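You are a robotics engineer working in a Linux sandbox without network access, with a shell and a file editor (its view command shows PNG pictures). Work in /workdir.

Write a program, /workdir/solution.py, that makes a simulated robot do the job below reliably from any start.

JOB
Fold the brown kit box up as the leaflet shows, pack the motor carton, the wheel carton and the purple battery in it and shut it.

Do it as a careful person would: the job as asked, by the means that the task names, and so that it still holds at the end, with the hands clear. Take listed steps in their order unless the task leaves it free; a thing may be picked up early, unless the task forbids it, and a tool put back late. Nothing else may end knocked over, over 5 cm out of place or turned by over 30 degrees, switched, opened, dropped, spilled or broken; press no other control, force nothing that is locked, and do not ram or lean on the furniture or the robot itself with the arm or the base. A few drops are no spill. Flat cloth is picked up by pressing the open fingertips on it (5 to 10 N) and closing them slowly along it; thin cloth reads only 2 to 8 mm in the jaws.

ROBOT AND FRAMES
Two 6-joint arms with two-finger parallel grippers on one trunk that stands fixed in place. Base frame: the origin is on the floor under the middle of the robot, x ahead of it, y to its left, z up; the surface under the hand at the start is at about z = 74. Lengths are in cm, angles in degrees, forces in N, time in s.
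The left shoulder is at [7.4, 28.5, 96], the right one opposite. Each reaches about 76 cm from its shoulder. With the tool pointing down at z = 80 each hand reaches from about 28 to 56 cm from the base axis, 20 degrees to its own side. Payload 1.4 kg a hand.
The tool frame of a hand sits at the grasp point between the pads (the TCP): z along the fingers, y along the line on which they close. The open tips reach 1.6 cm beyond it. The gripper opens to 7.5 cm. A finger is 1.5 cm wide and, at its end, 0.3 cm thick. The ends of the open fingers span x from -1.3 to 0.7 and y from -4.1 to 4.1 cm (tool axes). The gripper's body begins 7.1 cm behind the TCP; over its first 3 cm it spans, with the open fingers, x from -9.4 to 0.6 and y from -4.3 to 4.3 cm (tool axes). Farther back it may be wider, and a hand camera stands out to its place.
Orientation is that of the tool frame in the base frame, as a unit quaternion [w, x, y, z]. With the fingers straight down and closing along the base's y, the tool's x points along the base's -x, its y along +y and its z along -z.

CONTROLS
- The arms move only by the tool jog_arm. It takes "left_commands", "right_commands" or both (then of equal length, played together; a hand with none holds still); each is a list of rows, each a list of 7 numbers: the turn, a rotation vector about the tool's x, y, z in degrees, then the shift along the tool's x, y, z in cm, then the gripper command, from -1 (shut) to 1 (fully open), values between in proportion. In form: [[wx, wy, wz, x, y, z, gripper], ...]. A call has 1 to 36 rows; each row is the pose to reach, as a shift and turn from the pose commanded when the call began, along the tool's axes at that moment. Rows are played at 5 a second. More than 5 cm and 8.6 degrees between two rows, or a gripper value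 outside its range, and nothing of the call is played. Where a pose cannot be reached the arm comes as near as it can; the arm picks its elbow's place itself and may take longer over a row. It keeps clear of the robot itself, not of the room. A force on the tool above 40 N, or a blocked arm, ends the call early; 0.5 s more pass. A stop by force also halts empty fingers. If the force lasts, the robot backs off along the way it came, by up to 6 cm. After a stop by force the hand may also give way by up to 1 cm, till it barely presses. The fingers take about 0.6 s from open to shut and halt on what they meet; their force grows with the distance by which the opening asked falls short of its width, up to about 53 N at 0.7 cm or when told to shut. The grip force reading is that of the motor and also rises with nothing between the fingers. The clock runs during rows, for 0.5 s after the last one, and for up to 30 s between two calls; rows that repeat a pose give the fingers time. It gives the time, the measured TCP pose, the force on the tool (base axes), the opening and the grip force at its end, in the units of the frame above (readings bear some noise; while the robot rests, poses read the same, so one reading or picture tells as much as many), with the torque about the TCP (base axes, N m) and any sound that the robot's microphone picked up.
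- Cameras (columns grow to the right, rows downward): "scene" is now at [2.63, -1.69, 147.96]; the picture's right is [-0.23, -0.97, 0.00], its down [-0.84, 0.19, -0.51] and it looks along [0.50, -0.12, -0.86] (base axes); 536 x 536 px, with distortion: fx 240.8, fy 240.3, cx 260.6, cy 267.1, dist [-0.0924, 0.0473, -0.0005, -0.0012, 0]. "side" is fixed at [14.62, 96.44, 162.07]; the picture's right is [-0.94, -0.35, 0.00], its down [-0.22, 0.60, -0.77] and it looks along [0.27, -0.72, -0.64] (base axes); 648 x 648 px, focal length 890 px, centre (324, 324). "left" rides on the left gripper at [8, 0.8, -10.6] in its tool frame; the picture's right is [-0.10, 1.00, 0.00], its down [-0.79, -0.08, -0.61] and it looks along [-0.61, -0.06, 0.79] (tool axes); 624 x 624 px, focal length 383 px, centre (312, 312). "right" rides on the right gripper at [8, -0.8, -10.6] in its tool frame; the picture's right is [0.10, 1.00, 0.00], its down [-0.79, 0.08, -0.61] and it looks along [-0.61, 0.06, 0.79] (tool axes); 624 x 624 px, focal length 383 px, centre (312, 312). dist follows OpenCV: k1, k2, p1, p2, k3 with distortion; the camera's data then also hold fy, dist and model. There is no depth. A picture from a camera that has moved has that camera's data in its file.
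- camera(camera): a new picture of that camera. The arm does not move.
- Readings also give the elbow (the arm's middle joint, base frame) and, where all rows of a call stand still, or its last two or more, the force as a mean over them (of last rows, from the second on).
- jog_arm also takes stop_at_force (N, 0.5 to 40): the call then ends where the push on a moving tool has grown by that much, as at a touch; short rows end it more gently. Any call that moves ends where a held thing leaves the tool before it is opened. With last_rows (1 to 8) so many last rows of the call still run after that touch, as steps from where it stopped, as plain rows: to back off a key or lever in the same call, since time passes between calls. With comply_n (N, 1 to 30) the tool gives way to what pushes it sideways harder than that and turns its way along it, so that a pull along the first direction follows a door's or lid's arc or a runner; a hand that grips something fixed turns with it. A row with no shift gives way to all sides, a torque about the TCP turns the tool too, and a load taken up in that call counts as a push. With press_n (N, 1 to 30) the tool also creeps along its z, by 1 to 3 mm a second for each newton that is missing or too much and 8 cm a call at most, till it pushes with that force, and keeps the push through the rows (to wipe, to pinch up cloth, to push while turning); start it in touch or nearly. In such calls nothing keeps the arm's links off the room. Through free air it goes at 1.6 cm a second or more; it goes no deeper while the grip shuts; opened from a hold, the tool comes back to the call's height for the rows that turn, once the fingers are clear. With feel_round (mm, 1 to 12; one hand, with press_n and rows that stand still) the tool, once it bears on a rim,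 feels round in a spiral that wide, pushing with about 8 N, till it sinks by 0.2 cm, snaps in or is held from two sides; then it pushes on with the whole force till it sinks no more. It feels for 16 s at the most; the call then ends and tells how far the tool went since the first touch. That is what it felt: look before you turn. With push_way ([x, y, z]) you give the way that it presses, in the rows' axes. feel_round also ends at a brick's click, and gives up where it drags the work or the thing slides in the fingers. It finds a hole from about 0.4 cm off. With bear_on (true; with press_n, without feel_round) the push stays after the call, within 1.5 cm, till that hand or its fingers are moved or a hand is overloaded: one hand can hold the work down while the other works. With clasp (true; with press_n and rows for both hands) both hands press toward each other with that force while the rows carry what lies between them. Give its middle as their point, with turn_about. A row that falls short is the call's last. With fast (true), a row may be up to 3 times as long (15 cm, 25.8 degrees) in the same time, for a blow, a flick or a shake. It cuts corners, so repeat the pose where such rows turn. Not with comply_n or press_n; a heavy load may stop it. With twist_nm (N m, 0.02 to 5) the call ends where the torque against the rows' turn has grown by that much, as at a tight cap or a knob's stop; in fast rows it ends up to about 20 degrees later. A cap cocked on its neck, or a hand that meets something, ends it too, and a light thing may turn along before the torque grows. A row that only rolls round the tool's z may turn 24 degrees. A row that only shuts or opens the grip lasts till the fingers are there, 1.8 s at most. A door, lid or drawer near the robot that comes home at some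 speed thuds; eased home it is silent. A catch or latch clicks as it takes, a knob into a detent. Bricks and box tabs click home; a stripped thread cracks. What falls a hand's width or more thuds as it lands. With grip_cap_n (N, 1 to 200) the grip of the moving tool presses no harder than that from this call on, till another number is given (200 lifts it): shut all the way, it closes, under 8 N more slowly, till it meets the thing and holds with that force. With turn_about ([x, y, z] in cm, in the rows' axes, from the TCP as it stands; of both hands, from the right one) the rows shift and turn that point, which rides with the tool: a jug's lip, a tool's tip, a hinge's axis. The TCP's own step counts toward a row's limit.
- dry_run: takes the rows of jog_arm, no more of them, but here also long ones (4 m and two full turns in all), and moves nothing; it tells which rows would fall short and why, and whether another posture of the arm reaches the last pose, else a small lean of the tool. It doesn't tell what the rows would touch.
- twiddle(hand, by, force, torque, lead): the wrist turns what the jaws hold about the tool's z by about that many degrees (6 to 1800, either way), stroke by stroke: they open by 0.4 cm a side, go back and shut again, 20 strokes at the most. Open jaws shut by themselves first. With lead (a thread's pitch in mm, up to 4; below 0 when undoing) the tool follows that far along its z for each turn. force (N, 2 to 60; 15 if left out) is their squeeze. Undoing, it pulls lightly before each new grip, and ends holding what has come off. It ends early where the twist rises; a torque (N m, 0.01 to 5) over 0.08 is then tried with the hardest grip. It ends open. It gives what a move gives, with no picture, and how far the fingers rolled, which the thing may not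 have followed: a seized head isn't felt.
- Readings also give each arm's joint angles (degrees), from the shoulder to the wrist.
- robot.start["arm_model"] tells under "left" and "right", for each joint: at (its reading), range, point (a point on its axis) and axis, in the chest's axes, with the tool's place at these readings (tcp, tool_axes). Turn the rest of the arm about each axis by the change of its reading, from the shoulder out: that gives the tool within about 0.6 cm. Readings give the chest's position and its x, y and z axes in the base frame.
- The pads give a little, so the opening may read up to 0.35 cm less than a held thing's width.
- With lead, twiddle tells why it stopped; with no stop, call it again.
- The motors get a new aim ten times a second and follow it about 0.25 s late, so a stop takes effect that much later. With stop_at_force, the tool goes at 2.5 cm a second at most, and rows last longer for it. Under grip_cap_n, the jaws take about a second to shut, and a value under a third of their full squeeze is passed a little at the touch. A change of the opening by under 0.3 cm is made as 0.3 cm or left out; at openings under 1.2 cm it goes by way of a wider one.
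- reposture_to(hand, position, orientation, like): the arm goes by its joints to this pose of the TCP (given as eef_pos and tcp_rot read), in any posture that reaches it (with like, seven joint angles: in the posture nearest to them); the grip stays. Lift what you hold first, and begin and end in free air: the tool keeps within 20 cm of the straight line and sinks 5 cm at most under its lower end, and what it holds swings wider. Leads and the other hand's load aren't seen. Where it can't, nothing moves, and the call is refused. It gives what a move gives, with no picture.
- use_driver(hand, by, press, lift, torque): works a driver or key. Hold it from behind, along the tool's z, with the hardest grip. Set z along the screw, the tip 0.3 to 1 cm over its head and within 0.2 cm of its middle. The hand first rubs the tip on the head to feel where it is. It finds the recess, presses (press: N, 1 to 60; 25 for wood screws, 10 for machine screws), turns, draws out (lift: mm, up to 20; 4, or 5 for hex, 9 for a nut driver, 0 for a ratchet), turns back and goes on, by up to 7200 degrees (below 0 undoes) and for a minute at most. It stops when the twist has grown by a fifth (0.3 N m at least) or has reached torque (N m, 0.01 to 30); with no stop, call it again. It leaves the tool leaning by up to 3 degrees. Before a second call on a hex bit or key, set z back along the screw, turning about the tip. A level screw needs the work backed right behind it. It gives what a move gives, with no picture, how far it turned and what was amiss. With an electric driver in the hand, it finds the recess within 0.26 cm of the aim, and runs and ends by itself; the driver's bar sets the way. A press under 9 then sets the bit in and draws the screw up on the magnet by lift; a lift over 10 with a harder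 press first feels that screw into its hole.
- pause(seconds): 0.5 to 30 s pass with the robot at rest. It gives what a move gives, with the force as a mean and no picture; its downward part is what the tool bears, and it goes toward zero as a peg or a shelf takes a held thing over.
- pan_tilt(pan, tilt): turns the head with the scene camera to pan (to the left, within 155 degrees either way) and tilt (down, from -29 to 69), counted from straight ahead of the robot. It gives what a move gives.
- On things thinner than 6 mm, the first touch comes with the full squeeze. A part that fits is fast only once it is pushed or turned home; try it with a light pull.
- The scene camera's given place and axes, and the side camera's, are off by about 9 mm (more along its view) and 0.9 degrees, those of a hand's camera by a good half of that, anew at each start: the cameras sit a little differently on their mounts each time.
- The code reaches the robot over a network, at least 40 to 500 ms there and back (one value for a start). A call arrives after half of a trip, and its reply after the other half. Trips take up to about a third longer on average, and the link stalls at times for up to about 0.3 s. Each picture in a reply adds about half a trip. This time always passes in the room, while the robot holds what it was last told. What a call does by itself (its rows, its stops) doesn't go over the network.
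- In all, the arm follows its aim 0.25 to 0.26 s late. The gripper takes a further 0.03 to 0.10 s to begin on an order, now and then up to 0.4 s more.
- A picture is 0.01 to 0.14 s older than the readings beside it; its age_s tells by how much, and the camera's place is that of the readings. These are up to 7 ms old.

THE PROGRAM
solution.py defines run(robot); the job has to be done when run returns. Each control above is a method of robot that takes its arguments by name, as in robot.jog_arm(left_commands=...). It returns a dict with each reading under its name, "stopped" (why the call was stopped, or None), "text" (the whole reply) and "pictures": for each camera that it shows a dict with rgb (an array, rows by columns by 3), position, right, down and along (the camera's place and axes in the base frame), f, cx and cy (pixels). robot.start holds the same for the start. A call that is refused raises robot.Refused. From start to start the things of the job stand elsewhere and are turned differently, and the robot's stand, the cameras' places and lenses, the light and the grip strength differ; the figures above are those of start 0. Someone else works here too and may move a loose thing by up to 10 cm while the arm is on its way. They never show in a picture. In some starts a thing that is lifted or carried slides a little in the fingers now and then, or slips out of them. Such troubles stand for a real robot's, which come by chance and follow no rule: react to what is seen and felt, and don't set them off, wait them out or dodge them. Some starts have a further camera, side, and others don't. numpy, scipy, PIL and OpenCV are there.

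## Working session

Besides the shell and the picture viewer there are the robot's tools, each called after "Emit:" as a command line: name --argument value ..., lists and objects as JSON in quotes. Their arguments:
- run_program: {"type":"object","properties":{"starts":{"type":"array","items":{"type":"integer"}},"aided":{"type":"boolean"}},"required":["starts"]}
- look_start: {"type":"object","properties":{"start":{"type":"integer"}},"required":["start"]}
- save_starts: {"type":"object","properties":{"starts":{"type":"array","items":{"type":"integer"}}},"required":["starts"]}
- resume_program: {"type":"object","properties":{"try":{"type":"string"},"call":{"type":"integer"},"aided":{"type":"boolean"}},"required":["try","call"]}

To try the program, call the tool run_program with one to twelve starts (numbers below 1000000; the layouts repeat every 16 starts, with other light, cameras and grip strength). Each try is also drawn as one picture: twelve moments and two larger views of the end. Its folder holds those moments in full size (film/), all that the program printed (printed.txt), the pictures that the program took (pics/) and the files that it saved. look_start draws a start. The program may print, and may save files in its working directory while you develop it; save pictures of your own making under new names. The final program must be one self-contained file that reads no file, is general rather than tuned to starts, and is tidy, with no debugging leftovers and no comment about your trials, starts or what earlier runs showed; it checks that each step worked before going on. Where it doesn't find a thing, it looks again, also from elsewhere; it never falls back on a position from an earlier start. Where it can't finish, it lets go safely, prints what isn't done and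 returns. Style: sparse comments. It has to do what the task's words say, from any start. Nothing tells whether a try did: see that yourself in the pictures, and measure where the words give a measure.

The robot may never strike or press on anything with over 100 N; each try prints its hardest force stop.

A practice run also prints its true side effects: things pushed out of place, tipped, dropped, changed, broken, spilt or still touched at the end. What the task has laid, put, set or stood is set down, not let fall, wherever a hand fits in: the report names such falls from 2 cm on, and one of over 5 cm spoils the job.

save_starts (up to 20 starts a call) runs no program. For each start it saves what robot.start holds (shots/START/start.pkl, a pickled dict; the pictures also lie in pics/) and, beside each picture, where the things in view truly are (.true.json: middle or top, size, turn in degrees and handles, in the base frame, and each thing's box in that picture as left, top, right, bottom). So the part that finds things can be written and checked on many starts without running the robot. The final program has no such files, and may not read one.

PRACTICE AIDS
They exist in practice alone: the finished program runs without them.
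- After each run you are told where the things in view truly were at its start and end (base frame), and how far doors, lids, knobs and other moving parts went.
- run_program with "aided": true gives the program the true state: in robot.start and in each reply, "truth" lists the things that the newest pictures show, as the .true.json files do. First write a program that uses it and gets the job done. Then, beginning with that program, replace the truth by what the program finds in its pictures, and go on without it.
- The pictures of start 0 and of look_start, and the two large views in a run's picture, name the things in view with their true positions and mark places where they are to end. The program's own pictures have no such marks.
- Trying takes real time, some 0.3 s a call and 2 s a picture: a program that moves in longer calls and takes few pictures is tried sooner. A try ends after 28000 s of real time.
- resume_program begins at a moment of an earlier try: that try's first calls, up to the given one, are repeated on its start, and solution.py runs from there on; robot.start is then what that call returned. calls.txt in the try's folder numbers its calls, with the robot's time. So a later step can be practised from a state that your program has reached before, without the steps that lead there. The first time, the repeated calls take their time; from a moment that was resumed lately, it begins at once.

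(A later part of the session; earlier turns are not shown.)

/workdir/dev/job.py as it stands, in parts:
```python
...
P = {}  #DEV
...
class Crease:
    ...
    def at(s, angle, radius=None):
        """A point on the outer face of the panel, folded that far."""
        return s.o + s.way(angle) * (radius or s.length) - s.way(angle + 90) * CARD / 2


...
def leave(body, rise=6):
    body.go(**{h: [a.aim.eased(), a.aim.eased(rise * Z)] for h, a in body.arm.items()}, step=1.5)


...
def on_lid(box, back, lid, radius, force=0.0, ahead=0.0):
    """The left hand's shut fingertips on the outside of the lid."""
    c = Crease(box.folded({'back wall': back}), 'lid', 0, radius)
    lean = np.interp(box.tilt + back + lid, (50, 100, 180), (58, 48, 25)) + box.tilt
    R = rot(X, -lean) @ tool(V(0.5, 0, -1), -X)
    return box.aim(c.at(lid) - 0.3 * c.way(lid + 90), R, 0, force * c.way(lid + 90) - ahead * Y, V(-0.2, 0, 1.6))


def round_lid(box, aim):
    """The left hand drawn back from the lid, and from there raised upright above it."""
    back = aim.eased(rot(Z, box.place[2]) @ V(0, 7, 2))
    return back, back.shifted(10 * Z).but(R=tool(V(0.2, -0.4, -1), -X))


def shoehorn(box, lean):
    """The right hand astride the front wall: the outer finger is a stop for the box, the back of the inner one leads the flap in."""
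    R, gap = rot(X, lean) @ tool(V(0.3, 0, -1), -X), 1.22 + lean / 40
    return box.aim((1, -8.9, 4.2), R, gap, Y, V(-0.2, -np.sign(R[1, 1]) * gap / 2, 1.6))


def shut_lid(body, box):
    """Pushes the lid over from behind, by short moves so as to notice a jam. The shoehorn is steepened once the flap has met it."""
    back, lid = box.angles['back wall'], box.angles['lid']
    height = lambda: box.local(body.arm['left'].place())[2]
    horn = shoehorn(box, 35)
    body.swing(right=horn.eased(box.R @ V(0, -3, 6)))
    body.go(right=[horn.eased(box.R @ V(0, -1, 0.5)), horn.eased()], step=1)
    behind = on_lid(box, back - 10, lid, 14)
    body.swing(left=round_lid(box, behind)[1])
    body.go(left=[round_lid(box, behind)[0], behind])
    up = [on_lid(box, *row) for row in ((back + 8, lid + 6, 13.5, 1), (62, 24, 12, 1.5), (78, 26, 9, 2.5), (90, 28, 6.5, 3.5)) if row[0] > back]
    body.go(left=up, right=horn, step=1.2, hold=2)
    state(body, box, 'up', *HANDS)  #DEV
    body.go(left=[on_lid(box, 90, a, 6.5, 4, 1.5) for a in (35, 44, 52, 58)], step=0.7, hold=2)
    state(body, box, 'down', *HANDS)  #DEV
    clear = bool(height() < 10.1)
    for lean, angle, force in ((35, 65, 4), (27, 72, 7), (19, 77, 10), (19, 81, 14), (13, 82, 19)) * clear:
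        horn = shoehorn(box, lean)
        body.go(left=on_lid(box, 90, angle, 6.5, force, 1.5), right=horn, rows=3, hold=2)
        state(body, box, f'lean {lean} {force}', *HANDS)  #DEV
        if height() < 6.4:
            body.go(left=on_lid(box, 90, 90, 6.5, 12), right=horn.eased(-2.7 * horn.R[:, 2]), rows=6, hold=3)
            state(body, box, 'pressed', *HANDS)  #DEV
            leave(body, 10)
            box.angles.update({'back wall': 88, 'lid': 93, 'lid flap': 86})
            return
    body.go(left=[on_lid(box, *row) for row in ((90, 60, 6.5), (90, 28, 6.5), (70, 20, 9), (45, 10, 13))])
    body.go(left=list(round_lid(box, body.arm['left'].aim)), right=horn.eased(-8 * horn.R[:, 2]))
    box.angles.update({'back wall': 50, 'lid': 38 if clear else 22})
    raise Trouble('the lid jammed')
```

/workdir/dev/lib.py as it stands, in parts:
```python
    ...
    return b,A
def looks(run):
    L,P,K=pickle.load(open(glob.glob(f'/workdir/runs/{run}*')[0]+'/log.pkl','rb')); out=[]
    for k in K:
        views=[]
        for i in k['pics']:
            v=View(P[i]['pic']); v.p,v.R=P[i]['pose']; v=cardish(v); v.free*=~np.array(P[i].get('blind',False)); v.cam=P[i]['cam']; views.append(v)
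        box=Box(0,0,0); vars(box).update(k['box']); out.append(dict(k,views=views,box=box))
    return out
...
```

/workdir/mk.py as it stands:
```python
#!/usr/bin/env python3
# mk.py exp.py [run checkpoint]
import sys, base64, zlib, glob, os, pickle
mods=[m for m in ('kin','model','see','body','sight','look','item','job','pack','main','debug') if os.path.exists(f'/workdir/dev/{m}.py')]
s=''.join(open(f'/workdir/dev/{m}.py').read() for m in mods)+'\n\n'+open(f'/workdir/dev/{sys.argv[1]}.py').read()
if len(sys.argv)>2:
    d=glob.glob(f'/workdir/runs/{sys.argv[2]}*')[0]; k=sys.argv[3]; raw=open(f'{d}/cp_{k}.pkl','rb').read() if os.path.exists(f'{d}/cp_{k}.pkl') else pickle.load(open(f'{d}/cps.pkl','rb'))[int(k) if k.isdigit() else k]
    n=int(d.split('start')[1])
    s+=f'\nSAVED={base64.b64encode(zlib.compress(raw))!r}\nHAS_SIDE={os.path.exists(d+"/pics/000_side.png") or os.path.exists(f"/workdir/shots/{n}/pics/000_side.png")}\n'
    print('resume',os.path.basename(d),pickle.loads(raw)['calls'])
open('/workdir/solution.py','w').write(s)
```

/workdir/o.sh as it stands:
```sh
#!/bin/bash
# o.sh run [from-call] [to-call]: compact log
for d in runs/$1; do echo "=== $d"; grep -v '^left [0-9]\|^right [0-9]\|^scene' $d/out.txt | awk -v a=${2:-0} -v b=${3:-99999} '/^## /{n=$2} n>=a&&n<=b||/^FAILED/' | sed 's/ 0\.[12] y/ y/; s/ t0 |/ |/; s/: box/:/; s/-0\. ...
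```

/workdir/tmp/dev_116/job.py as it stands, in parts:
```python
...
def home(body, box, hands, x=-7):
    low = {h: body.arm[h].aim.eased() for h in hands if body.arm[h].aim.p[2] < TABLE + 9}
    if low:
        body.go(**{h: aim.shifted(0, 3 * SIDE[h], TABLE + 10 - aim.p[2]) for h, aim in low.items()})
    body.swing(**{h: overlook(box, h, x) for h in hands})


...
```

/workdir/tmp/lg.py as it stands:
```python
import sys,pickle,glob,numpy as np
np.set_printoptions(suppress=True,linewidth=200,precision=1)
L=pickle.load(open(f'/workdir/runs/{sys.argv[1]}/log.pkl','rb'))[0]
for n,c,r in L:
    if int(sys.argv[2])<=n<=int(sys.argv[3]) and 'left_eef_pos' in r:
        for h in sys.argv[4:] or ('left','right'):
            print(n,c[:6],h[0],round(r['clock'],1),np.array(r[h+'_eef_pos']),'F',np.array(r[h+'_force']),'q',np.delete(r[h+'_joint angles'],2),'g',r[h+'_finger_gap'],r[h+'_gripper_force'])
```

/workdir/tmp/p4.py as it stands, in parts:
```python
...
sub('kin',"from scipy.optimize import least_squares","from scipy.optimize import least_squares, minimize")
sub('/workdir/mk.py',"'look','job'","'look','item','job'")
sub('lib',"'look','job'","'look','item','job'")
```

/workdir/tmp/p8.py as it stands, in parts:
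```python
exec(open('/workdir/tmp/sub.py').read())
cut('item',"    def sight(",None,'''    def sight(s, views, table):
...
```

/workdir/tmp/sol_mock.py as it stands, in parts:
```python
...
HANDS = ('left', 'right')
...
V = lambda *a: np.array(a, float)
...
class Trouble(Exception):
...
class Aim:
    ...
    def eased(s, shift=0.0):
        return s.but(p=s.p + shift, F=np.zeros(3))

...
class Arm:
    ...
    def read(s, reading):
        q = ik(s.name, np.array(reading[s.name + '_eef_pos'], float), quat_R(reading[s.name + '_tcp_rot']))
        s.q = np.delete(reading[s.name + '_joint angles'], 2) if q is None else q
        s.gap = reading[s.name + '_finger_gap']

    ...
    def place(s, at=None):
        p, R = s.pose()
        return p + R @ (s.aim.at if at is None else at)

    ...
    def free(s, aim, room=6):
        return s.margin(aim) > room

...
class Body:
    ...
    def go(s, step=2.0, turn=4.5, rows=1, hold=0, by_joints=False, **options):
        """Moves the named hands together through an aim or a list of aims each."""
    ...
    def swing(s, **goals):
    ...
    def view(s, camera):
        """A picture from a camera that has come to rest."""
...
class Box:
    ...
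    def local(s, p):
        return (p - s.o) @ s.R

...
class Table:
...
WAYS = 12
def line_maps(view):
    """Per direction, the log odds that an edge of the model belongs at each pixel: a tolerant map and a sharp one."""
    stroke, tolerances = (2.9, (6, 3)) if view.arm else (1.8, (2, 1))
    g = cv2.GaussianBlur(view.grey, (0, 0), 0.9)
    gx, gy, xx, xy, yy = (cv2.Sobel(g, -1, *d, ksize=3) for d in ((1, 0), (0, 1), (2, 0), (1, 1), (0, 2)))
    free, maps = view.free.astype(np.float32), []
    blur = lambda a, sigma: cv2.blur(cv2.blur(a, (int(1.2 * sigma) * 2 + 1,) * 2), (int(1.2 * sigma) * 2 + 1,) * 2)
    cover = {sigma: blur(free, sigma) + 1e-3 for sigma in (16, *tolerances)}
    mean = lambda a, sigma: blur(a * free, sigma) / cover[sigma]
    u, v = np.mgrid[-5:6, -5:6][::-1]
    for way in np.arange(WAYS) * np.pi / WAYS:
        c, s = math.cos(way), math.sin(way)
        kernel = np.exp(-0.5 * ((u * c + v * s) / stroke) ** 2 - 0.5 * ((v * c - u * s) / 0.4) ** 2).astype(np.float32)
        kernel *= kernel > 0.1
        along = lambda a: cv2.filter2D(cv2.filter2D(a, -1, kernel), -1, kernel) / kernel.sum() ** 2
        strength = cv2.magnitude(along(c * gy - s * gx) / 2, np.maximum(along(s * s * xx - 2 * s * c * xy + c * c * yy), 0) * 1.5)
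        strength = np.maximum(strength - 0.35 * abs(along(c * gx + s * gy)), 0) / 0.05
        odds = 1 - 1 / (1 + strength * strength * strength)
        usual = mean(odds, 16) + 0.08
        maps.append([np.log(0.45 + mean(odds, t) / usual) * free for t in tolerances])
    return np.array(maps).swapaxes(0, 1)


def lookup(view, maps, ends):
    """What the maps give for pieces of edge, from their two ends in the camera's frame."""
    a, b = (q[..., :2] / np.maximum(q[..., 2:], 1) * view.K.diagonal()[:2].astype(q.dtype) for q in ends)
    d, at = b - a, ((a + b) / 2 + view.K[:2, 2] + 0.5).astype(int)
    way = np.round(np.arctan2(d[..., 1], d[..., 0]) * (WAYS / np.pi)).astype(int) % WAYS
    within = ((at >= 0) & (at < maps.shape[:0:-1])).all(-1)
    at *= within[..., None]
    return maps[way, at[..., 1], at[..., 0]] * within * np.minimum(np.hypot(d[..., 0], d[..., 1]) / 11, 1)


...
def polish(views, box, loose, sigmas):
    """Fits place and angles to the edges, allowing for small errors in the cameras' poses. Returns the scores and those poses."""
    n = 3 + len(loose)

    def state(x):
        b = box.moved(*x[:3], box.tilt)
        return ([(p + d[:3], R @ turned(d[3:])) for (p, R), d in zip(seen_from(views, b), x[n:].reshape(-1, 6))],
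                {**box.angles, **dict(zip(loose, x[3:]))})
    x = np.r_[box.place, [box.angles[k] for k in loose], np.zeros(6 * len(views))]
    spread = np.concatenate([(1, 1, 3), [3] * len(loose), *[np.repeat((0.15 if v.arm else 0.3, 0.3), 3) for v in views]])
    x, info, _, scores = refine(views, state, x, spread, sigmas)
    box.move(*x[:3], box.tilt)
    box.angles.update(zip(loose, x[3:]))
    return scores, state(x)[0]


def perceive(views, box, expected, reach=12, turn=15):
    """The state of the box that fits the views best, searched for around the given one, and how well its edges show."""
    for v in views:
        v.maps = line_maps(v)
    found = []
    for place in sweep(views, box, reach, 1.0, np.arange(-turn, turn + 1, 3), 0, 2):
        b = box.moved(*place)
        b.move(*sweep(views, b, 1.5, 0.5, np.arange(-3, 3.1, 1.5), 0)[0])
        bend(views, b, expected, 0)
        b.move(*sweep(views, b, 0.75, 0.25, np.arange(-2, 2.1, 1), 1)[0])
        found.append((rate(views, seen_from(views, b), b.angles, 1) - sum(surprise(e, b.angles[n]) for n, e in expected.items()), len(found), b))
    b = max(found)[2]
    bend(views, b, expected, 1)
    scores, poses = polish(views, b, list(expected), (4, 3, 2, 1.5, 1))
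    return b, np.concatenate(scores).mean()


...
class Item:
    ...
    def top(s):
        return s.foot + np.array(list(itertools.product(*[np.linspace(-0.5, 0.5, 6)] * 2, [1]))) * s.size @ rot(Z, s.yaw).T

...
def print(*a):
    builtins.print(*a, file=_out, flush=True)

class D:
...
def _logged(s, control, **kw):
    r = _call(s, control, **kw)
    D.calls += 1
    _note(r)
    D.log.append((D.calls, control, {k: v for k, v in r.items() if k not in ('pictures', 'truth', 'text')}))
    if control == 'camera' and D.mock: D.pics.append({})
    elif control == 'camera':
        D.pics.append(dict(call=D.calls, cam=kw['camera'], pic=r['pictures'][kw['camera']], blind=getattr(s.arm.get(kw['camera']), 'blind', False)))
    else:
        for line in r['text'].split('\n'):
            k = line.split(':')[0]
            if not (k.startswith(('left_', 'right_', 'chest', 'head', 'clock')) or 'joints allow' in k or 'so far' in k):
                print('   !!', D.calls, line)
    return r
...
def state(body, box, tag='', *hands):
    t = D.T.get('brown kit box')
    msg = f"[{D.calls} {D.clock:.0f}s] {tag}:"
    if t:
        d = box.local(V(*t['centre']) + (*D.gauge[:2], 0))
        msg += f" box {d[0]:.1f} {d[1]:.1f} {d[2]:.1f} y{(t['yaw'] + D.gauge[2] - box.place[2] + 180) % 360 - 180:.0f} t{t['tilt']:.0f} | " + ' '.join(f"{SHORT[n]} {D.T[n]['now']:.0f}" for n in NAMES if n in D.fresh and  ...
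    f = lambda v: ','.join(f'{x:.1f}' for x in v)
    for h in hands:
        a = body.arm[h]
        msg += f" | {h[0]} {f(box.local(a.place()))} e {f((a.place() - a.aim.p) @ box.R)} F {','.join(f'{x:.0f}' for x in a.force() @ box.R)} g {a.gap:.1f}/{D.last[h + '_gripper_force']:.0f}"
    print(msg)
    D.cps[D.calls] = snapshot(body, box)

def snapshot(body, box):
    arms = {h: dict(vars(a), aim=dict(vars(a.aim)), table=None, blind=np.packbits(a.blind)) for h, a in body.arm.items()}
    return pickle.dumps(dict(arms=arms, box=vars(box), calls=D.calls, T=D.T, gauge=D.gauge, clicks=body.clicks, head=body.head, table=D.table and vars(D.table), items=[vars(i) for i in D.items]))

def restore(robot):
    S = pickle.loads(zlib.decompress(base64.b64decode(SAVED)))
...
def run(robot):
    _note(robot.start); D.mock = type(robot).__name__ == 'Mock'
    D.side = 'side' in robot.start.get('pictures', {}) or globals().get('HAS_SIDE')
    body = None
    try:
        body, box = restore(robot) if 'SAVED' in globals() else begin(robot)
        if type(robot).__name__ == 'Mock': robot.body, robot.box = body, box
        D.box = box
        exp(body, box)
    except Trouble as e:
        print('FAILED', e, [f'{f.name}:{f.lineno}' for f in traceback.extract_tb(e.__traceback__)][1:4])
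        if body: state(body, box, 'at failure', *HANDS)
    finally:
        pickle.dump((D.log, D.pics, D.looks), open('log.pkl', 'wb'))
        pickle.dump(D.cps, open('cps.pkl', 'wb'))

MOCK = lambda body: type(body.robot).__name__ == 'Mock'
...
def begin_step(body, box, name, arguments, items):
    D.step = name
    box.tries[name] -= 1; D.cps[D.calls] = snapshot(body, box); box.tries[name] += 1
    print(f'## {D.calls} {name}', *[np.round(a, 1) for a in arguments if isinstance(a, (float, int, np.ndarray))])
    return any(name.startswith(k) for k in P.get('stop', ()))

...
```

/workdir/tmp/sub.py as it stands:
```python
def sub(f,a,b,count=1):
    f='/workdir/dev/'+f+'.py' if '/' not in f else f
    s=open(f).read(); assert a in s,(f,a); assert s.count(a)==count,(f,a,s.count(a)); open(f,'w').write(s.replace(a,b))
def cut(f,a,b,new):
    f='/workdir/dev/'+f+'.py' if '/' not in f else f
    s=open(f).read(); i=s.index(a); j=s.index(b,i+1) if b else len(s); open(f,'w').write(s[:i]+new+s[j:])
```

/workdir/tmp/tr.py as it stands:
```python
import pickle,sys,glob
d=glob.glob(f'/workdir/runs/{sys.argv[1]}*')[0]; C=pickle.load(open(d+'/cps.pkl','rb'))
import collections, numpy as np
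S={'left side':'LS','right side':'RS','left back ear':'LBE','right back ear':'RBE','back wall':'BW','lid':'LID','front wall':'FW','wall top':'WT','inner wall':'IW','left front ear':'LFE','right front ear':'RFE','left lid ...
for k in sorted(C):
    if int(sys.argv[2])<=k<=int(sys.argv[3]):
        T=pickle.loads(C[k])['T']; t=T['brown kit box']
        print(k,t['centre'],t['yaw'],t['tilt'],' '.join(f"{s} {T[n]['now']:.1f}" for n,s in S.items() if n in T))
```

```bash
cd /workdir && python3 - <<'E'
exec(open('tmp/sub.py').read())
sub('look',"""        maps.append([np.log(0.45 + mean(odds, t) / usual) * free for t in tolerances])
    return np.array(maps).swapaxes(0, 1)""","""        maps[:, k] = [np.log(0.45 + mean(odds, t) / usual) * free for t in tolerances]
    return maps""")
sub('look',"free, maps = view.free.astype(np.float32), []","free, maps = view.free.astype(np.float32), np.zeros((2, WAYS, *g.shape), np.float16)")
sub('look',"for way in np.arange(WAYS) * np.pi / WAYS:","for k, way in enumerate(np.arange(WAYS) * np.pi / WAYS):")
sub('look',"return maps[way, at[..., 1], at[..., 0]] * within *","return maps[way, at[..., 1], at[..., 0]].astype(np.float32) * within *")
sub('look',"""    scores, poses = polish(views, b, list(expected), (4, 3, 2, 1.5, 1))
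    return b, np.concatenate(scores).mean()""","""    for v in views:
        del v.maps
    return b, np.concatenate(polish(views, b, list(expected), (4, 3, 2, 1.5, 1))).mean()""")
sub('look',"    return scores, state(x)[0]\n","    return scores\n")
sub('look'," Returns the scores and those poses."," Returns the edges' scores.")
sub('debug',"""        D.pics.append(dict(call=D.calls, cam=kw['camera'], pic=r['pictures'][kw['camera']], blind=getattr(s.arm.get(kw['camera']), 'blind', False)))""",
"""        pic = dict(r['pictures'][kw['camera']]); pic['rgb'] = cv2.imencode('.png', pic['rgb'], [cv2.IMWRITE_PNG_COMPRESSION, 1])[1]
        with open('pics.pkl', 'ab') as f:
            D.pics.append(dict(call=D.calls, cam=kw['camera'], at=f.tell())); pickle.dump((pic, np.packbits(getattr(s.arm.get(kw['camera']), 'blind', False))), f)""")
sub('debug',"""        pickle.dump((D.log, D.pics, D.looks), open('log.pkl', 'wb'))
        pickle.dump(D.cps, open('cps.pkl', 'wb'))
""","""        dump(); import resource; print('peak MB', resource.getrusage(0).ru_maxrss // 1024, 'cpu', round(time.process_time()))

def dump():
    pickle.dump((D.log, D.pics, D.looks), open('log.pkl', 'wb'))
    pickle.dump(D.cps, open('cps.pkl', 'wb'))
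""")
sub('debug',"""    D.cps[D.calls] = snapshot(body, box)

def snapshot""","""    D.cps[D.calls] = snapshot(body, box)

def snapshot""")
sub('debug',"    return any(name.startswith(k)","    if not D.mock: dump()\n    return any(name.startswith(k)")
sub('debug',"    return pickle.dumps(dict(arms=arms,","    return zlib.compress(pickle.dumps(dict(arms=arms,")
sub('debug',"items=[vars(i) for i in D.items]))\n\ndef restore","items=[vars(i) for i in D.items])), 1)\n\ndef restore")
sub('/workdir/mk.py',"    n=int(d.split","    if raw[:1]==b'x': raw=zlib.decompress(raw)\n    n=int(d.split")
sub('/workdir/mk.py',"d=glob.glob(f'/workdir/runs/{sys.argv[2]}*')[0]","d=sorted(glob.glob(f'/workdir/runs/{sys.argv[2]}*'))[0]")
sub('lib',"""    L,P,K=pickle.load(open(glob.glob(f'/workdir/runs/{run}*')[0]+'/log.pkl','rb')); out=[]
""","""    L,P,K=load(run); out=[]
""")
sub('lib',"def looks(run):","""def load(run):
    d=sorted(glob.glob(f'/workdir/runs/{run}*'))[0]; L,P,K=pickle.load(open(d+'/log.pkl','rb'))
    for p in P:
        if 'at' in p:
            with open(d+'/pics.pkl','rb') as f: f.seek(p['at']); p['pic'],b=pickle.load(f)
            p['pic']['rgb']=cv2.imdecode(p['pic']['rgb'],1); p['blind']=np.unpackbits(b).reshape(624,624)>0 if len(b)>1 else False
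    return L,P,K
def looks(run):""")
E
cat tmp/mkset.py | head -30; cat tmp/ev.py; grep -n "cps" tmp/tr.py
```

```text
# builds tmp/set/*.pkl : one look each, with the true state
exec(open('/workdir/dev/lib.py').read())
os.makedirs('/workdir/tmp/set',exist_ok=True)
for d in sum([sorted(glob.glob(f'/workdir/runs/{r}*')) for r in sys.argv[1:]],[]):
    L,P,K=pickle.load(open(d+'/log.pkl','rb')); name=os.path.basename(d).replace('start','s'); prev=None; n=0
    cp=pickle.load(open(d+'/cps.pkl','rb'))
    starts=sorted(int(l.split()[1]) for l in open(d+'/out.txt') if l.startswith('##'))
    for k in K:
        T=k['truth']
        if 'brown kit box' not in T: continue
        b,A=fill(T); b.move(*(b.place+k['gauge']),b.tilt)
        S=pickle.loads(cp[max([c for c in starts if c<k['call']] or [min(cp)])])
        out=dict(kind=k['kind'],step=k['step'],call=k['call'],pics=[dict(P[i],blind=np.packbits(P[i]['blind'])) for i in k['pics']],pred=k['box'],before=S['box'],place=V(*b.place,b.tilt),angles=A,
                 items={m:T[m] for m in ITEMS if m in T},known=k['items'],gauge=k['gauge'],run=name,table=S['table'])
        pickle.dump(out,open(f"/workdir/tmp/set/{'b' if k['kind']=='box' else 'i'}_{name}_{k['call']:03d}.pkl",'wb')); n+=1
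    print(name,n)
import os; os.environ['OMP_NUM_THREADS']=os.environ['OPENBLAS_NUM_THREADS']='1'
exec(open('/workdir/dev/lib.py').read()); cv2.setNumThreads(1)
from multiprocessing import Pool
exec(os.environ.get('T',''))
def one(f):
    k=case(f); t=k['true']; b=k['pred']; before=k['before'].angles
    if t.tilt: return None
    if k['step'].startswith('bend side') and b.angles[k['step'][10:]+' side']==87:
        s=k['step'][10:]; b.angles.update({s+' front ear':-15,s+' back ear':-15 if s=='left' else -4})
    b.move(*b.place); rng=np.random.default_rng(k['call'])
    if os.environ.get('SHIFT'): b.move(*(b.place+rng.uniform(-1,1,3)*(7,7,12)))
    trouble=before==b.angles and not k['step'].startswith(('tow','drag','pack','move')) or bool(os.environ.get('TROUBLE'))
    if os.environ.get('TROUBLE'): b.angles=dict(before)
    t0=time.time(); r,q=perceive(k['views'],b,expectations(b,before,trouble)); t0=time.time()-t0
    polish(k['views'],t,[],(6,4,3,2,1.5,1))
    return os.path.basename(f)[2:-4],k['step'],r.place-t.place,{n:(a,r.angles[n]) for n,a in k['angles'].items() if not (before['inner wall']>85 and n in LOCKED)},q,t0
if __name__=='__main__':
    fs=sorted(glob.glob(f'/workdir/tmp/set/b_*{sys.argv[2] if len(sys.argv)>2 else ""}*'))[::int(sys.argv[1])]
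    with Pool(2) as p: res=[r for r in p.map(one,fs,1) if r]
    pickle.dump(res,open('/workdir/tmp/ev.pkl','wb'))
    d=np.array([r[2] for r in res]); print(len(res),'time',np.mean([r[5] for r in res]).round(1),'pose max',abs(d).max(0),'quality',np.percentile([r[4] for r in res],[0,5,50]))
    for r in res:
        if (abs(r[2])>(.4,.4,1.2)).any() or r[4]<1.0: print('  POSE',r[0],r[1],r[2],round(r[4],2))
    for n in NAMES[1:]:
        rows=[(r[0],*r[3][n]) for r in res if n in r[3]]
        if not rows: continue
        e=np.array([r[2]-r[1] for r in rows])
        print(SHORT[n],len(e),'bias %.1f'%np.median(e),np.percentile(abs(e),[50,90,100]).round(1),' '.join(f'{f}:{a:.0f}>{b:.0f}' for f,a,b in sorted(rows,key=lambda r:-abs(r[2]-r[1]))[:5] if abs(a-b)>4))
2:d=glob.glob(f'/workdir/runs/{sys.argv[1]}*')[0]; C=pickle.load(open(d+'/cps.pkl','rb'))
```

```bash
cd /workdir && cat > dev/e64.py <<'E'
P.update(aided=1)
def exp(body, box):
    horn = shoehorn(box, 19)
    for pull in (0.5, 1.2, 2, 3, 4):
        body.go(right=horn.eased(-pull * horn.R[:, 2]), rows=2, hold=1)
        state(body, box, f'pull {pull}', *HANDS)
    body.go(left=on_lid(box, 90, 90, 6.5, 12), hold=3)
    state(body, box, 'pressed', *HANDS)
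    leave(body, 10)
    state(body, box, 'left', *HANDS)
E
./mk.py e64 132_start1 449
```

```text
resume 132_start1 449
```

Emit:
resume_program --try "132_start1" --call 449 --aided true

```text
start 1: the program ran to its end; ended at 1430 s after 7 calls; force stops 0; side effects: none; picture: runs/133_start1/film.png
truly, at the start (base frame, cm): brown kit box middle [49.5, 17.7, 74.1], turned 6.0 degrees; motor carton middle [58.7, -11.8, 75.9], turned -66.0 degrees; brown kit box inside top [49.5, 17.9, 74.3], turned 6.0 degrees; wheel carton middle [51.8, -14.6, 75.6], turned -66.0 degrees; purple battery middle [44.9, -17.4, 75.2], turned -71.0 degrees; brown kit box left side middle [38.0, 16.6, 74.1], turned to 0.0 degrees (shut 90.0, open 0.0); brown kit box left front ear middle [39.1, 5.4, 74.1], turned to -0.0 degrees (shut 90.0, open 0.0); brown kit box left back ear middle [37.0, 27.5, 74.1], turned to 0.0 degrees (shut 90.0, open 0.0); brown kit box front wall middle [50.6, 6.7, 74.1], turned to -0.0 degrees (shut 90.0, open 0.0); brown kit box back wall middle [48.5, 28.7, 74.1], turned to -0.0 degrees (shut 90.0, open 0.0); brown kit box wall top middle [50.9, 3.9, 74.1], turned to -0.0 degrees (shut 90.0, open 0.0); blue parts tray middle [51.8, -14.6, 74.6], turned -68.0 degrees; brown kit box inner wall middle [51.2, 1.3, 74.1], turned to 0.0 degrees (shut 90.0, open 0.0); brown kit box left lid wing middle [36.9, 38.5, 74.1], turned to 0.0 degrees (shut 90.0, open 0.0); brown kit box right side middle [61.1, 18.8, 74.1], turned to 0.0 degrees (shut 90.0, open 0.0); brown kit box lid middle [47.4, 39.2, 74.1], turned to 0.0 degrees (shut 90.0, open 0.0)
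truly, at the end (base frame, cm): brown kit box middle [40.2, 10.5, 74.1], turned -1.0 degrees; motor carton middle [44.4, 10.9, 75.8], turned 89.0 degrees; brown kit box inside top [40.2, 10.6, 74.3], turned -1.0 degrees; wheel carton middle [36.7, 13.7, 75.5], turned -1.0 degrees; brown kit box lid middle [40.2, 11.2, 78.8], turned to 93.7 degrees (shut 90.0, open 0.0); brown kit box wall top middle [40.1, 2.1, 79.0], turned to 81.5 degrees (shut 90.0, open 0.0); brown kit box back wall middle [40.3, 19.2, 76.6], turned to 87.5 degrees (shut 90.0, open 0.0); brown kit box left lid wing middle [31.7, 11.0, 76.9], turned to 95.8 degrees (shut 90.0, open 0.0); brown kit box left back ear middle [33.9, 18.9, 76.6], turned to 90.2 degrees (shut 90.0, open 0.0); brown kit box inner wall middle [40.1, 2.5, 76.7], turned to 97.6 degrees (shut 90.0, open 0.0); brown kit box front wall middle [40.1, 1.8, 76.6], turned to 89.5 degrees (shut 90.0, open 0.0); brown kit box lid flap middle [40.1, 3.0, 76.6], turned to 86.1 degrees (shut 90.0, open 0.0); brown kit box left side middle [31.1, 10.6, 76.6], turned to 89.6 degrees (shut 90.0, open 0.0); brown kit box right back ear middle [46.8, 18.7, 76.6], turned to 90.2 degrees (shut 90.0, open 0.0); brown kit box right lid wing middle [48.8, 10.8, 76.9], turned to 95.6 degrees (shut 90.0, open 0.0); brown kit box left front ear middle [33.9, 2.2, 76.6], turned to 89.6 degrees (shut 90.0, open 0.0)
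truly, parts that move: brown kit box left side turns from 90 (shut) to 0 (open) degrees: 0 at the start, -0.1 to 148.2 on the way, 89.6 at the end; brown kit box left front ear turns from 90 (shut) to 0 (open) degrees: -0 at the start, -28 to 170.9 on the way, 89.6 at the end; brown kit box left back ear turns from 90 (shut) to 0 (open) degrees: 0 at the start, -28.6 to 172 on the way, 90.2 at the end; brown kit box front wall turns from 90 (shut) to 0 (open) degrees: -0 at the start, -0.1 to 90.6 on the way, 89.5 at the end; brown kit box back wall turns from 90 (shut) to 0 (open) degrees: -0 at the start, -0.1 to 90.6 on the way, 87.5 at the end; brown kit box wall top turns from 90 (shut) to 0 (open) degrees: -0 at the start, -0 to 97.7 on the way, 81.5 at the end; brown kit box inner wall turns from 90 (shut) to 0 (open) degrees: 0 at the start, 0 to 109.1 on the way, 97.6 at the end; brown kit box left lid wing turns from 90 (shut) to 0 (open) degrees: 0 at the start, 0 to 171.8 on the way, 95.8 at the end
```

```bash
cd /workdir && ./o.sh 133_start1; for n in 6 11 12 21; do grep 'lean 19\|pressed.*| r' runs/132_start$n/out.txt | sed 's/.*\] //; s/LBE [0-9]* LLW [0-9]*//' | cut -c1-170; done
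```

```text
=== runs/133_start1
[450 1420s] pull 0.5: 0.3 -0.4 y1 | BW 87 LID 88 FLAP 100 LBE 89 LLW 96 | l -0.5,1.8,6.2 e -0.5,-0.6,-0.8 F -2,0,-4 g 0/40 | r 0.7,-9.6,3.5 e -0.1,-0.6,-1.2 F -1,-0,2 g 1.8/0
[451 1422s] pull 1.2: 0.2 -0.5 y0 | BW 87 LID 88 FLAP 96 LBE 89 LLW 96 | l -0.6,1.7,6.1 e -0.6,-0.7,-0.8 F -2,1,-3 g 0/41 | r 0.5,-9.9,4.0 e -0.1,-0.7,-1.3 F -1,0,1 g 1.7/0
[452 1423s] pull 2: 0.2 -0.6 y-1 | BW 87 LID 88 FLAP 90 LBE 89 LLW 96 | l -0.8,1.7,6.0 e -0.8,-0.7,-0.9 F -2,1,-3 g 0/41 | r 0.4,-10.1,5.3 e 0,-0.6,-0.7 F -0,0,1 g 1.8/0
[453 1424s] pull 3: 0.2 -0.6 y-1 | BW 87 LID 90 FLAP 89 LBE 89 LLW 96 | l -0.8,1.7,5.9 e -0.8,-0.7,-1.1 F -2,1,-2 g 0/40 | r 0.7,-9.9,6.7 e 0.6,-0.1,-0.2 F -1,-0,1 g 1.8/0
[454 1426s] pull 4: 0.2 -0.6 y-1 | BW 87 LID 90 FLAP 89 LBE 89 LLW 96 | l -0.8,1.7,5.9 e -0.8,-0.7,-1.1 F -2,1,-2 g 0/41 | r 0.3,-10.2,7.6 e 0.5,-0.1,-0.3 F -1,-0,1 g 1.8/0
[455 1427s] pressed: 0 -0.5 y0 | BW 89 LID 93 FLAP 87 LBE 90 LLW 96 | l -1.0,1.7,5.3 e -1.0,-0.4,-0.2 F 2,-0,-15 g 0/41 | r 0.3,-10.3,7.5 e 0.4,-0.2,-0.3 F -1,-0,2 g 1.8/0
[456 1430s] left: 0.1 -0.5 y-1 | BW 88 LID 94 FLAP 86 LBE 90 LLW 96 RBE 90 RLW 96 | l 0.3,2.0,15.6 e 0.3,-0.1,0.1 F -1,1,1 g 0/41 | r 0.5,-10.2,17.3 e 0.6,-0.1,-0.5 F -1,-1,2 g 1.8/0
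peak MB 96 cpu 2
lean 19 10: box 0.3 -0.1 0.1 y0 t0 | BW 87 LID 88 FLAP 99  | l -0.6,2.0,6.0 e -0.6,-0.3,-0.9 F -1,-1,-6 g 0.0/37 | r 0.7,-9.5,3.5 e -0.3,-0.6,-0.7 F -0,1,1 g 1.7/0
pressed: box 0.1 -0.3 0.1 y-1 t0 | BW 88 LID 94 FLAP 86  | l -0.8,1.9,5.3 e -0.8,-0.2,-0.2 F 2,-2,-17 g 0.0/38 | r 0.6,-9.9,6.7 e 0.3,-0.2,0.1 F -1,-0,1 g 1.8/0
lean 19 10: box 0.0 -0.1 0.1 y0 t0 | BW 87 LID 88 FLAP 99  | l -0.5,1.9,6.2 e -0.5,-0.5,-0.7 F -2,-0,-4 g 0.0/41 | r 0.9,-9.5,3.6 e -0.1,-0.6,-0.6 F -0,1,0 g 1.8/0
pressed: box -0.3 -0.6 0.1 y-2 t0 | BW 88 LID 94 FLAP 85  | l -0.8,1.5,5.4 e -0.8,-0.6,-0.1 F 1,1,-14 g 0.0/41 | r 0.5,-10.0,6.5 e 0.2,-0.3,-0.2 F -0,0,1 g 1.8/0
lean 19 10: box 0.1 -0.3 0.1 y0 t0 | BW 87 LID 86 FLAP 98  | l -0.7,2.0,6.3 e -0.7,-0.3,-0.7 F -1,-2,-7 g 0.0/36 | r 0.7,-9.5,3.7 e -0.3,-0.6,-0.5 F -0,1,2 g 1.7/0
pressed: box -0.2 -0.5 0.1 y-1 t0 | BW 89 LID 94 FLAP 86  | l -0.9,1.9,5.3 e -0.9,-0.2,-0.2 F 2,-1,-15 g 0.0/35 | r 0.5,-9.9,6.8 e 0.3,-0.2,0.2 F -1,0,0 g 1.8/0
lean 19 10: box 0.2 0.1 0.1 y1 t0 | BW 87 LID 89 FLAP 95  | l -0.7,1.9,6.0 e -0.7,-0.5,-1.0 F -2,-0,-5 g 0.0/43 | r 0.5,-9.4,3.7 e -0.5,-0.5,-0.5 F 0,1,0 g 1.8/0
pressed: box -0.5 -0.9 0.1 y-4 t0 | BW 88 LID 95 FLAP 85  | l -1.2,1.3,5.3 e -1.2,-0.8,-0.2 F 1,2,-12 g 0.0/43 | r -0.2,-10.2,6.6 e -0.4,-0.4,-0.0 F 0,0,0 g 1.8/0
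```

```bash
cd /workdir && python3 - <<'E'
exec(open('tmp/sub.py').read())
cut('job','def shut_lid(',None,'''def shut_lid(body, box):
    """Pushes the lid over from behind, by short moves so as to notice a jam. The shoehorn is steepened once the flap has met it."""
    back, lid = box.angles['back wall'], box.angles['lid']
    height = lambda: box.local(body.arm['left'].place())[2]
    horn = shoehorn(box, 35)
    body.swing(right=horn.eased(box.R @ V(0, -3, 6)))
    body.go(right=[horn.eased(box.R @ V(0, -1, 0.5)), horn.eased()], step=1)
    behind = on_lid(box, back - 10, lid, 14)
    body.swing(left=round_lid(box, behind)[1])
    body.go(left=[round_lid(box, behind)[0], behind])
    # The wings clear the ears only while the lid is nearly straight, so the back wall goes up first, pushed at its top.
    up = (back + 6, lid + 6, 13.5, 1), (50, 18, 12, 1), (55, 14, 6, 2), (60, 10, 1.5, 3.5), (74, 10, 0.8, 4), (90, 10, 0.8, 5.5)
    for row in up: body.go(left=on_lid(box, *row), right=horn, step=1.2); state(body, box, f'up {row}', 'left')
    for a, r in ((25, 2.5), (42, 3.6), (52, 5.2), (58, 6.5)): body.go(left=on_lid(box, 90, a, r, 4, 2), step=0.7); state(body, box, f'down {a}', 'left')
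    clear = bool(height() < 10.1)
    for lean, angle, force in ((35, 65, 4), (27, 72, 7), (19, 77, 10), (19, 81, 14), (13, 82, 19)) * clear:
        horn = shoehorn(box, lean)
        body.go(left=on_lid(box, 90, angle, 6.5, force, 1.5), right=horn, rows=3, hold=2)
        state(body, box, f'lean {lean} {force}', *HANDS)  #DEV
        if height() < 6.5:
            return press_lid(body, box, horn)
    body.go(left=[on_lid(box, *row) for row in ((90, 60, 6.5), (90, 28, 6.5), (70, 20, 9), (45, 10, 13))])
    body.go(left=list(round_lid(box, body.arm['left'].aim)), right=horn.eased(-8 * horn.R[:, 2]))
    box.angles.update({'back wall': 50, 'lid': 38} if clear else {'back wall': 29, 'lid': 16})
    raise Trouble('the lid jammed')


def press_lid(body, box, horn):
    """Draws the shoehorn out from under the lightly held lid, and only then presses the lid home."""
    for angle, force, pull in (80, 6, 3.5), (78, 3, 6), (74, 2, 9):
        body.go(left=on_lid(box, 90, angle, 6.5, force), right=horn.eased(-pull * horn.R[:, 2]), rows=6, hold=2)
        state(body, box, 'drawn', *HANDS)  #DEV
        if box.local(body.arm['right'].place())[2] > 6:
            break
    body.go(left=on_lid(box, 90, 90, 6.5, 12), hold=3)
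    state(body, box, 'pressed', *HANDS)  #DEV
    leave(body, 10)
    box.angles.update({'back wall': 88, 'lid': 93, 'lid flap': 86})
''')
sub('job',"(50, 100, 180), (58, 48, 25))","(50, 70, 100, 180), (58, 61, 50, 25))")
E
./mk.py e63 128_start8 524
```

```text
resume 128_start8 524
```

Emit:
resume_program --try "128_start8" --call 524 --aided true

```text
start 8: the program ran to its end; ended at 1332 s after 19 calls; force stops 0; side effects: kit box inner is still touched; kit box lid is still touched; kit box flap is still touched; picture: runs/134_start8/film.png
truly, at the start (base frame, cm): brown kit box middle [34.3, 9.9, 74.1], turned 4.0 degrees; motor carton middle [51.2, -14.2, 75.9], turned -49.0 degrees; brown kit box inside top [34.3, 10.0, 74.3], turned 4.0 degrees; wheel carton middle [45.4, -18.9, 75.6], turned -49.0 degrees; purple battery middle [39.5, -23.6, 75.2], turned -54.0 degrees; brown kit box front wall middle [35.0, -1.2, 74.1], turned to -0.0 degrees (shut 90.0, open 0.0); brown kit box left side middle [22.7, 9.1, 74.1], turned to 0.0 degrees (shut 90.0, open 0.0); brown kit box back wall middle [33.6, 20.9, 74.1], turned to -0.0 degrees (shut 90.0, open 0.0); brown kit box wall top middle [35.2, -3.9, 74.1], turned to -0.0 degrees (shut 90.0, open 0.0); brown kit box right side middle [45.8, 10.6, 74.1], turned to 0.0 degrees (shut 90.0, open 0.0); brown kit box left front ear middle [23.5, -2.1, 74.1], turned to -0.0 degrees (shut 90.0, open 0.0); brown kit box inner wall middle [35.3, -6.6, 74.1], turned to 0.0 degrees (shut 90.0, open 0.0); brown kit box left back ear middle [22.0, 20.1, 74.1], turned to 0.0 degrees (shut 90.0, open 0.0); brown kit box right front ear middle [46.5, -0.6, 74.1], turned to -0.0 degrees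 (shut 90.0, open 0.0); brown kit box right back ear middle [45.1, 21.6, 74.1], turned to 0.0 degrees (shut 90.0, open 0.0); blue parts tray middle [45.4, -18.9, 74.6], turned -51.0 degrees
truly, at the end (base frame, cm): brown kit box middle [37.2, 7.2, 74.1], turned 0.0 degrees; motor carton middle [41.0, 7.7, 75.8], turned 90.0 degrees; brown kit box inside top [37.2, 7.4, 74.3], turned 0.0 degrees; wheel carton middle [33.7, 10.2, 75.5], turned 1.0 degrees; purple battery middle [33.6, 4.3, 75.1], turned 91.0 degrees; brown kit box wall top middle [37.2, -1.1, 79.0], turned to 81.1 degrees (shut 90.0, open 0.0); brown kit box lid flap middle [37.2, 0.2, 80.3], turned to 98.5 degrees (shut 90.0, open 0.0); brown kit box front wall middle [37.2, -1.4, 76.6], turned to 89.4 degrees (shut 90.0, open 0.0); brown kit box inner wall middle [37.2, -0.7, 76.7], turned to 97.9 degrees (shut 90.0, open 0.0); brown kit box lid middle [37.2, 8.2, 80.6], turned to 82.2 degrees (shut 90.0, open 0.0); brown kit box right front ear middle [43.5, -1.1, 76.6], turned to 89.6 degrees (shut 90.0, open 0.0); brown kit box back wall middle [37.1, 16.1, 76.5], turned to 86.1 degrees (shut 90.0, open 0.0); brown kit box left front ear middle [30.9, -1.1, 76.6], turned to 89.6 degrees (shut 90.0, open 0.0); brown kit box left back ear middle [30.6, 15.6, 76.6], turned to 89.3 degrees (shut 90.0, open 0.0); brown kit box left lid wing middle [28.6, 7.5, 78.8], turned to 94.8 degrees (shut 90.0, open 0.0); brown kit box right back ear middle [43.6, 15.6, 76.6], turned to 89.3 degrees (shut 90.0, open 0.0)
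truly, parts that move: brown kit box front wall turns from 90 (shut) to 0 (open) degrees: -0 at the start, -0 to 89.7 on the way, 89.4 at the end; brown kit box left side turns from 90 (shut) to 0 (open) degrees: 0 at the start, 0 to 88.9 on the way, 88.9 at the end; brown kit box back wall turns from 90 (shut) to 0 (open) degrees: -0 at the start, -0 to 90.6 on the way, 86.1 at the end; brown kit box wall top turns from 90 (shut) to 0 (open) degrees: -0 at the start, -0 to 81.1 on the way, 81.1 at the end; brown kit box right side turns from 90 (shut) to 0 (open) degrees: 0 at the start, 0 to 88.9 on the way, 88.9 at the end; brown kit box left front ear turns from 90 (shut) to 0 (open) degrees: -0 at the start, -0 to 89.6 on the way, 89.6 at the end; brown kit box inner wall turns from 90 (shut) to 0 (open) degrees: 0 at the start, 0 to 98 on the way, 97.9 at the end; brown kit box left back ear turns from 90 (shut) to 0 (open) degrees: 0 at the start, 0 to 92.6 on the way, 89.3 at the end
```

```bash
cd /workdir && ./o.sh 134_start8
```

```text
=== runs/134_start8
[529 1312s] up (np.float64(30.88020212565636), np.float64(17.30665797636652), 13.5, 1): -0.3 0.1 y1 | BW 30 LID 20 FLAP 70 LLW 95 RLW 95 | l -0.3,21.8,12.3 e -0.3,-0.3,-0.1 F 0,0,1 g 0/36
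[530 1314s] up (50, 18, 12, 1): -0.3 0.1 y1 | BW 41 LID 32 FLAP 70 LLW 95 RLW 95 | l -0.5,16.4,14.7 e -0.5,-0.3,-0.2 F 0,-0,1 g 0/36
[531 1315s] up (55, 14, 6, 2): -0.2 0.1 y1 | BW 46 LID 36 FLAP 70 LBE 88 LLW 95 RLW 95 | l -0.7,13.5,9.8 e -0.7,-0.4,0.2 F 3,-3,-1 g 0/36
[532 1317s] up (60, 10, 1.5, 3.5): -0.2 0.1 y1 | BW 61 LID 36 LBE 88 LLW 95 RBE 91 RLW 95 | l -0.9,11.4,6.2 e -0.9,-0.6,0.6 F 3,-4,-0 g 0/36
[533 1318s] up (74, 10, 0.8, 4): -0.2 0.1 y1 | BW 78 LID 36 LBE 89 LLW 95 RBE 91 RLW 95 | l -0.9,9.6,6.4 e -0.9,-0.9,0.8 F 1,-4,-3 g 0/36
[534 1319s] up (90, 10, 0.8, 5.5): -0.2 0.1 y1 | BW 90 LID 40 FLAP 70 LBE 90 LLW 95 RBE 91 | l -0.8,8.1,6.4 e -0.8,-0.8,0.5 F 1,-6,-5 g 0/36
[535 1320s] down 25: -0.2 0 y1 | BW 90 LID 41 LBE 91 LLW 95 RBE 91 RLW 95 | l -0.8,6.9,7.7 e -0.8,-1.0,0.3 F 0,-3,-3 g 0/36
[536 1321s] down 42: -0.2 0 y1 | BW 90 LID 51 FLAP 70 LBE 91 LLW 95 RBE 91 | l -0.9,5.7,7.9 e -0.9,-0.8,-0.1 F 0,-2,-3 g 0/36
[537 1322s] down 52: -0.3 0 y2 | BW 91 LID 58 FLAP 70 LBE 91 LLW 95 RBE 91 | l -1.1,4.4,8.1 e -1.1,-0.4,-0.5 F 0,-3,-3 g 0/36
[538 1324s] down 58: -0.1 -0.3 y2 | BW 91 LID 59 FLAP 72 LBE 92 LLW 95 RBE 91 | l -0.9,4.0,8.1 e -0.9,0.6,-0.8 F 2,-8,-8 g 0/36
[539 1325s] lean 35 4: 0.1 -0.7 y2 | BW 91 LID 59 FLAP 76 LBE 92 LLW 95 RBE 92 | l -0.7,3.5,7.9 e -0.7,0.6,-0.2 F 4,-9,-12 g 0/36 | r 1.7,-9.6,3.6 e 0.7,-0.7,-0.6 F -1,2,2 g 2.0/0
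[540 1328s] lean 27 7: 0.2 -1.2 y-0 | BW 91 LID 69 FLAP 101 LBE 93 LLW 95 RBE 92 | l -0.4,2.5,7.3 e -0.4,-0,-0.2 F 1,-5,-8 g 0/36 | r 1.2,-10.2,3.3 e 0.2,-1.3,-0.9 F -1,2,1 g 2.0/0
[541 1329s] lean 19 10: 0.2 -1.1 y-0 | BW 90 LID 74 FLAP 102 LBE 93 LLW 95 RBE 92 | l -0.4,2.4,7.0 e -0.4,0,0 F 2,-6,-14 g 0/36 | r 1.1,-10.3,3.2 e 0.1,-1.4,-1.0 F -1,2,0 g 1.6/0
[542 1331s] lean 19 14: 0.2 -1.1 y-0 | BW 90 LID 74 FLAP 102 LBE 93 LLW 95 RBE 92 | l -0.3,2.3,7.0 e -0.3,0,0.5 F 4,-9,-25 g 0/36 | r 1.1,-10.3,3.2 e 0.1,-1.4,-1.0 F -1,3,0 g 1.6/0
   !! 543 left hand out of reach: row 2 (row 2: the arm would meet the robot's body; short by 0.7 cm and 1.0 degrees)
FAILED a move fell short ['exp:2120', 'shut_lid:1731', 'go:583']
[543 1332s] at failure: 0.2 -1.2 y-0 | BW 86 LID 82 FLAP 99 LBE 89 LLW 95 RBE 89 | l -1.0,2.6,6.0 e 0,-0,0 F -0,0,0 g 0/36 | r 0.9,-9.4,3.5 e 0,0,0 F 0,0,-1 g 1.6/0
peak MB 100 cpu 2
```

```bash
cd /workdir && grep -h 'out of reach' runs/1[0-3]*/out.txt | sed 's/^ *!! [0-9]* //' | cut -c1-330 | tail -12; grep -h -A2 'out of reach' runs/134_start8/out.txt | cut -c1-300; python3 tmp/lg.py 134_start8 538 544 left
```

```text
right hand out of reach, approached as far as the arm can: row 4 (row 4: joint 4 at its end (1 is at the shoulder); short by 2.3 cm and 0.0 degrees)
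left hand out of reach, approached as far as the arm can: row 10 (row 10: the arm would meet the robot's body; short by 1.1 cm and 6.0 degrees)
left hand out of reach, approached as far as the arm can: row 13 (row 13: the arm would meet the robot's body; short by 0.5 cm and 3.0 degrees)
left hand out of reach, approached as far as the arm can: row 5 (row 5: joint 4 at its end (1 is at the shoulder); short by 1.6 cm and 0.0 degrees)
left hand out of reach, approached as far as the arm can: row 14 (row 14: the arm would meet the robot's body; short by 0.6 cm and 6.0 degrees)
left hand out of reach, approached as far as the arm can: row 5 (row 5: joint 4 at its end (1 is at the shoulder); short by 1.8 cm and 0.0 degrees)
left hand out of reach, approached as far as the arm can: row 18 (row 18: the arm would meet the other arm; short by 0.5 cm and 0.0 degrees)
right hand out of reach, approached as far as the arm can: row 11 (row 11: the arm would meet the robot's body; short by 0.4 cm and 1.0 degrees)
right hand out of reach, approached as far as the arm can: row 3 (row 3: the arm would meet the robot's body; short by 2.0 cm and 0.0 degrees)
left hand out of reach, approached as far as the arm can: row 15 (row 15: the arm would meet the other arm; short by 0.7 cm and 0.0 degrees)
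left hand out of reach, approached as far as the arm can: row 18 (row 18: the arm would meet the other arm; short by 0.4 cm and 0.0 degrees)
left hand out of reach, approached as far as the arm can: row 2 (row 2: the arm would meet the robot's body; short by 0.7 cm and 1.0 degrees)
   !! 543 left hand out of reach, approached as far as the arm can: row 2 (row 2: the arm would meet the robot's body; short by 0.7 cm and 1.0 degrees)
FAILED a move fell short ['exp:2120', 'shut_lid:1731', 'go:583']
[543 1332s] at failure: box 0.2 -1.2 0.1 y-0 t0 | BW 86 LID 82 FLAP 99 LBE 89 LLW 95 RBE 89 | l -1.0,2.6,6.0 e 0.0,-0.0,0.0 F -0,0,0 g 0.0/36 | r 0.9,-9.4,3.5 e 0.0,0.0,0.0 F 0,0,-1 g 1.6/0
538 jog_ar l 1323.8 [34.9 12.4 84.5] F [-1.2  7.4  0.1] q [ 17.5   4.9 146.8 -12.3  69.7  35.2] g 0.0 35.7
539 jog_ar l 1325.4 [35.1 11.9 84.3] F [-6.2 10.3  8.9] q [ 19.3   5.5 145.7 -11.6  72.4  35.8] g 0.0 36.0
540 jog_ar l 1327.5 [35.2 10.9 83.5] F [-2.9  4.5  5.5] q [ 22.    7.7 144.7 -12.4  75.1  36.8] g 0.0 36.1
541 jog_ar l 1329.2 [35.1 10.8 83.1] F [-4.6  9.1 14.9] q [ 22.9   8.4 144.5 -12.4  76.7  36.9] g 0.0 36.4
542 jog_ar l 1330.8 [35.  10.7 82.9] F [-3.9  9.9 21.6] q [ 23.5   8.7 144.  -11.5  77.7  37. ] g 0.0 36.4
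543 jog_ar l 1331.9 [35.  10.8 82.5] F [-2.2  9.3 22.2] q [ 23.9   9.2 143.8 -11.2  78.9  37.1] g 0.0 36.3
```

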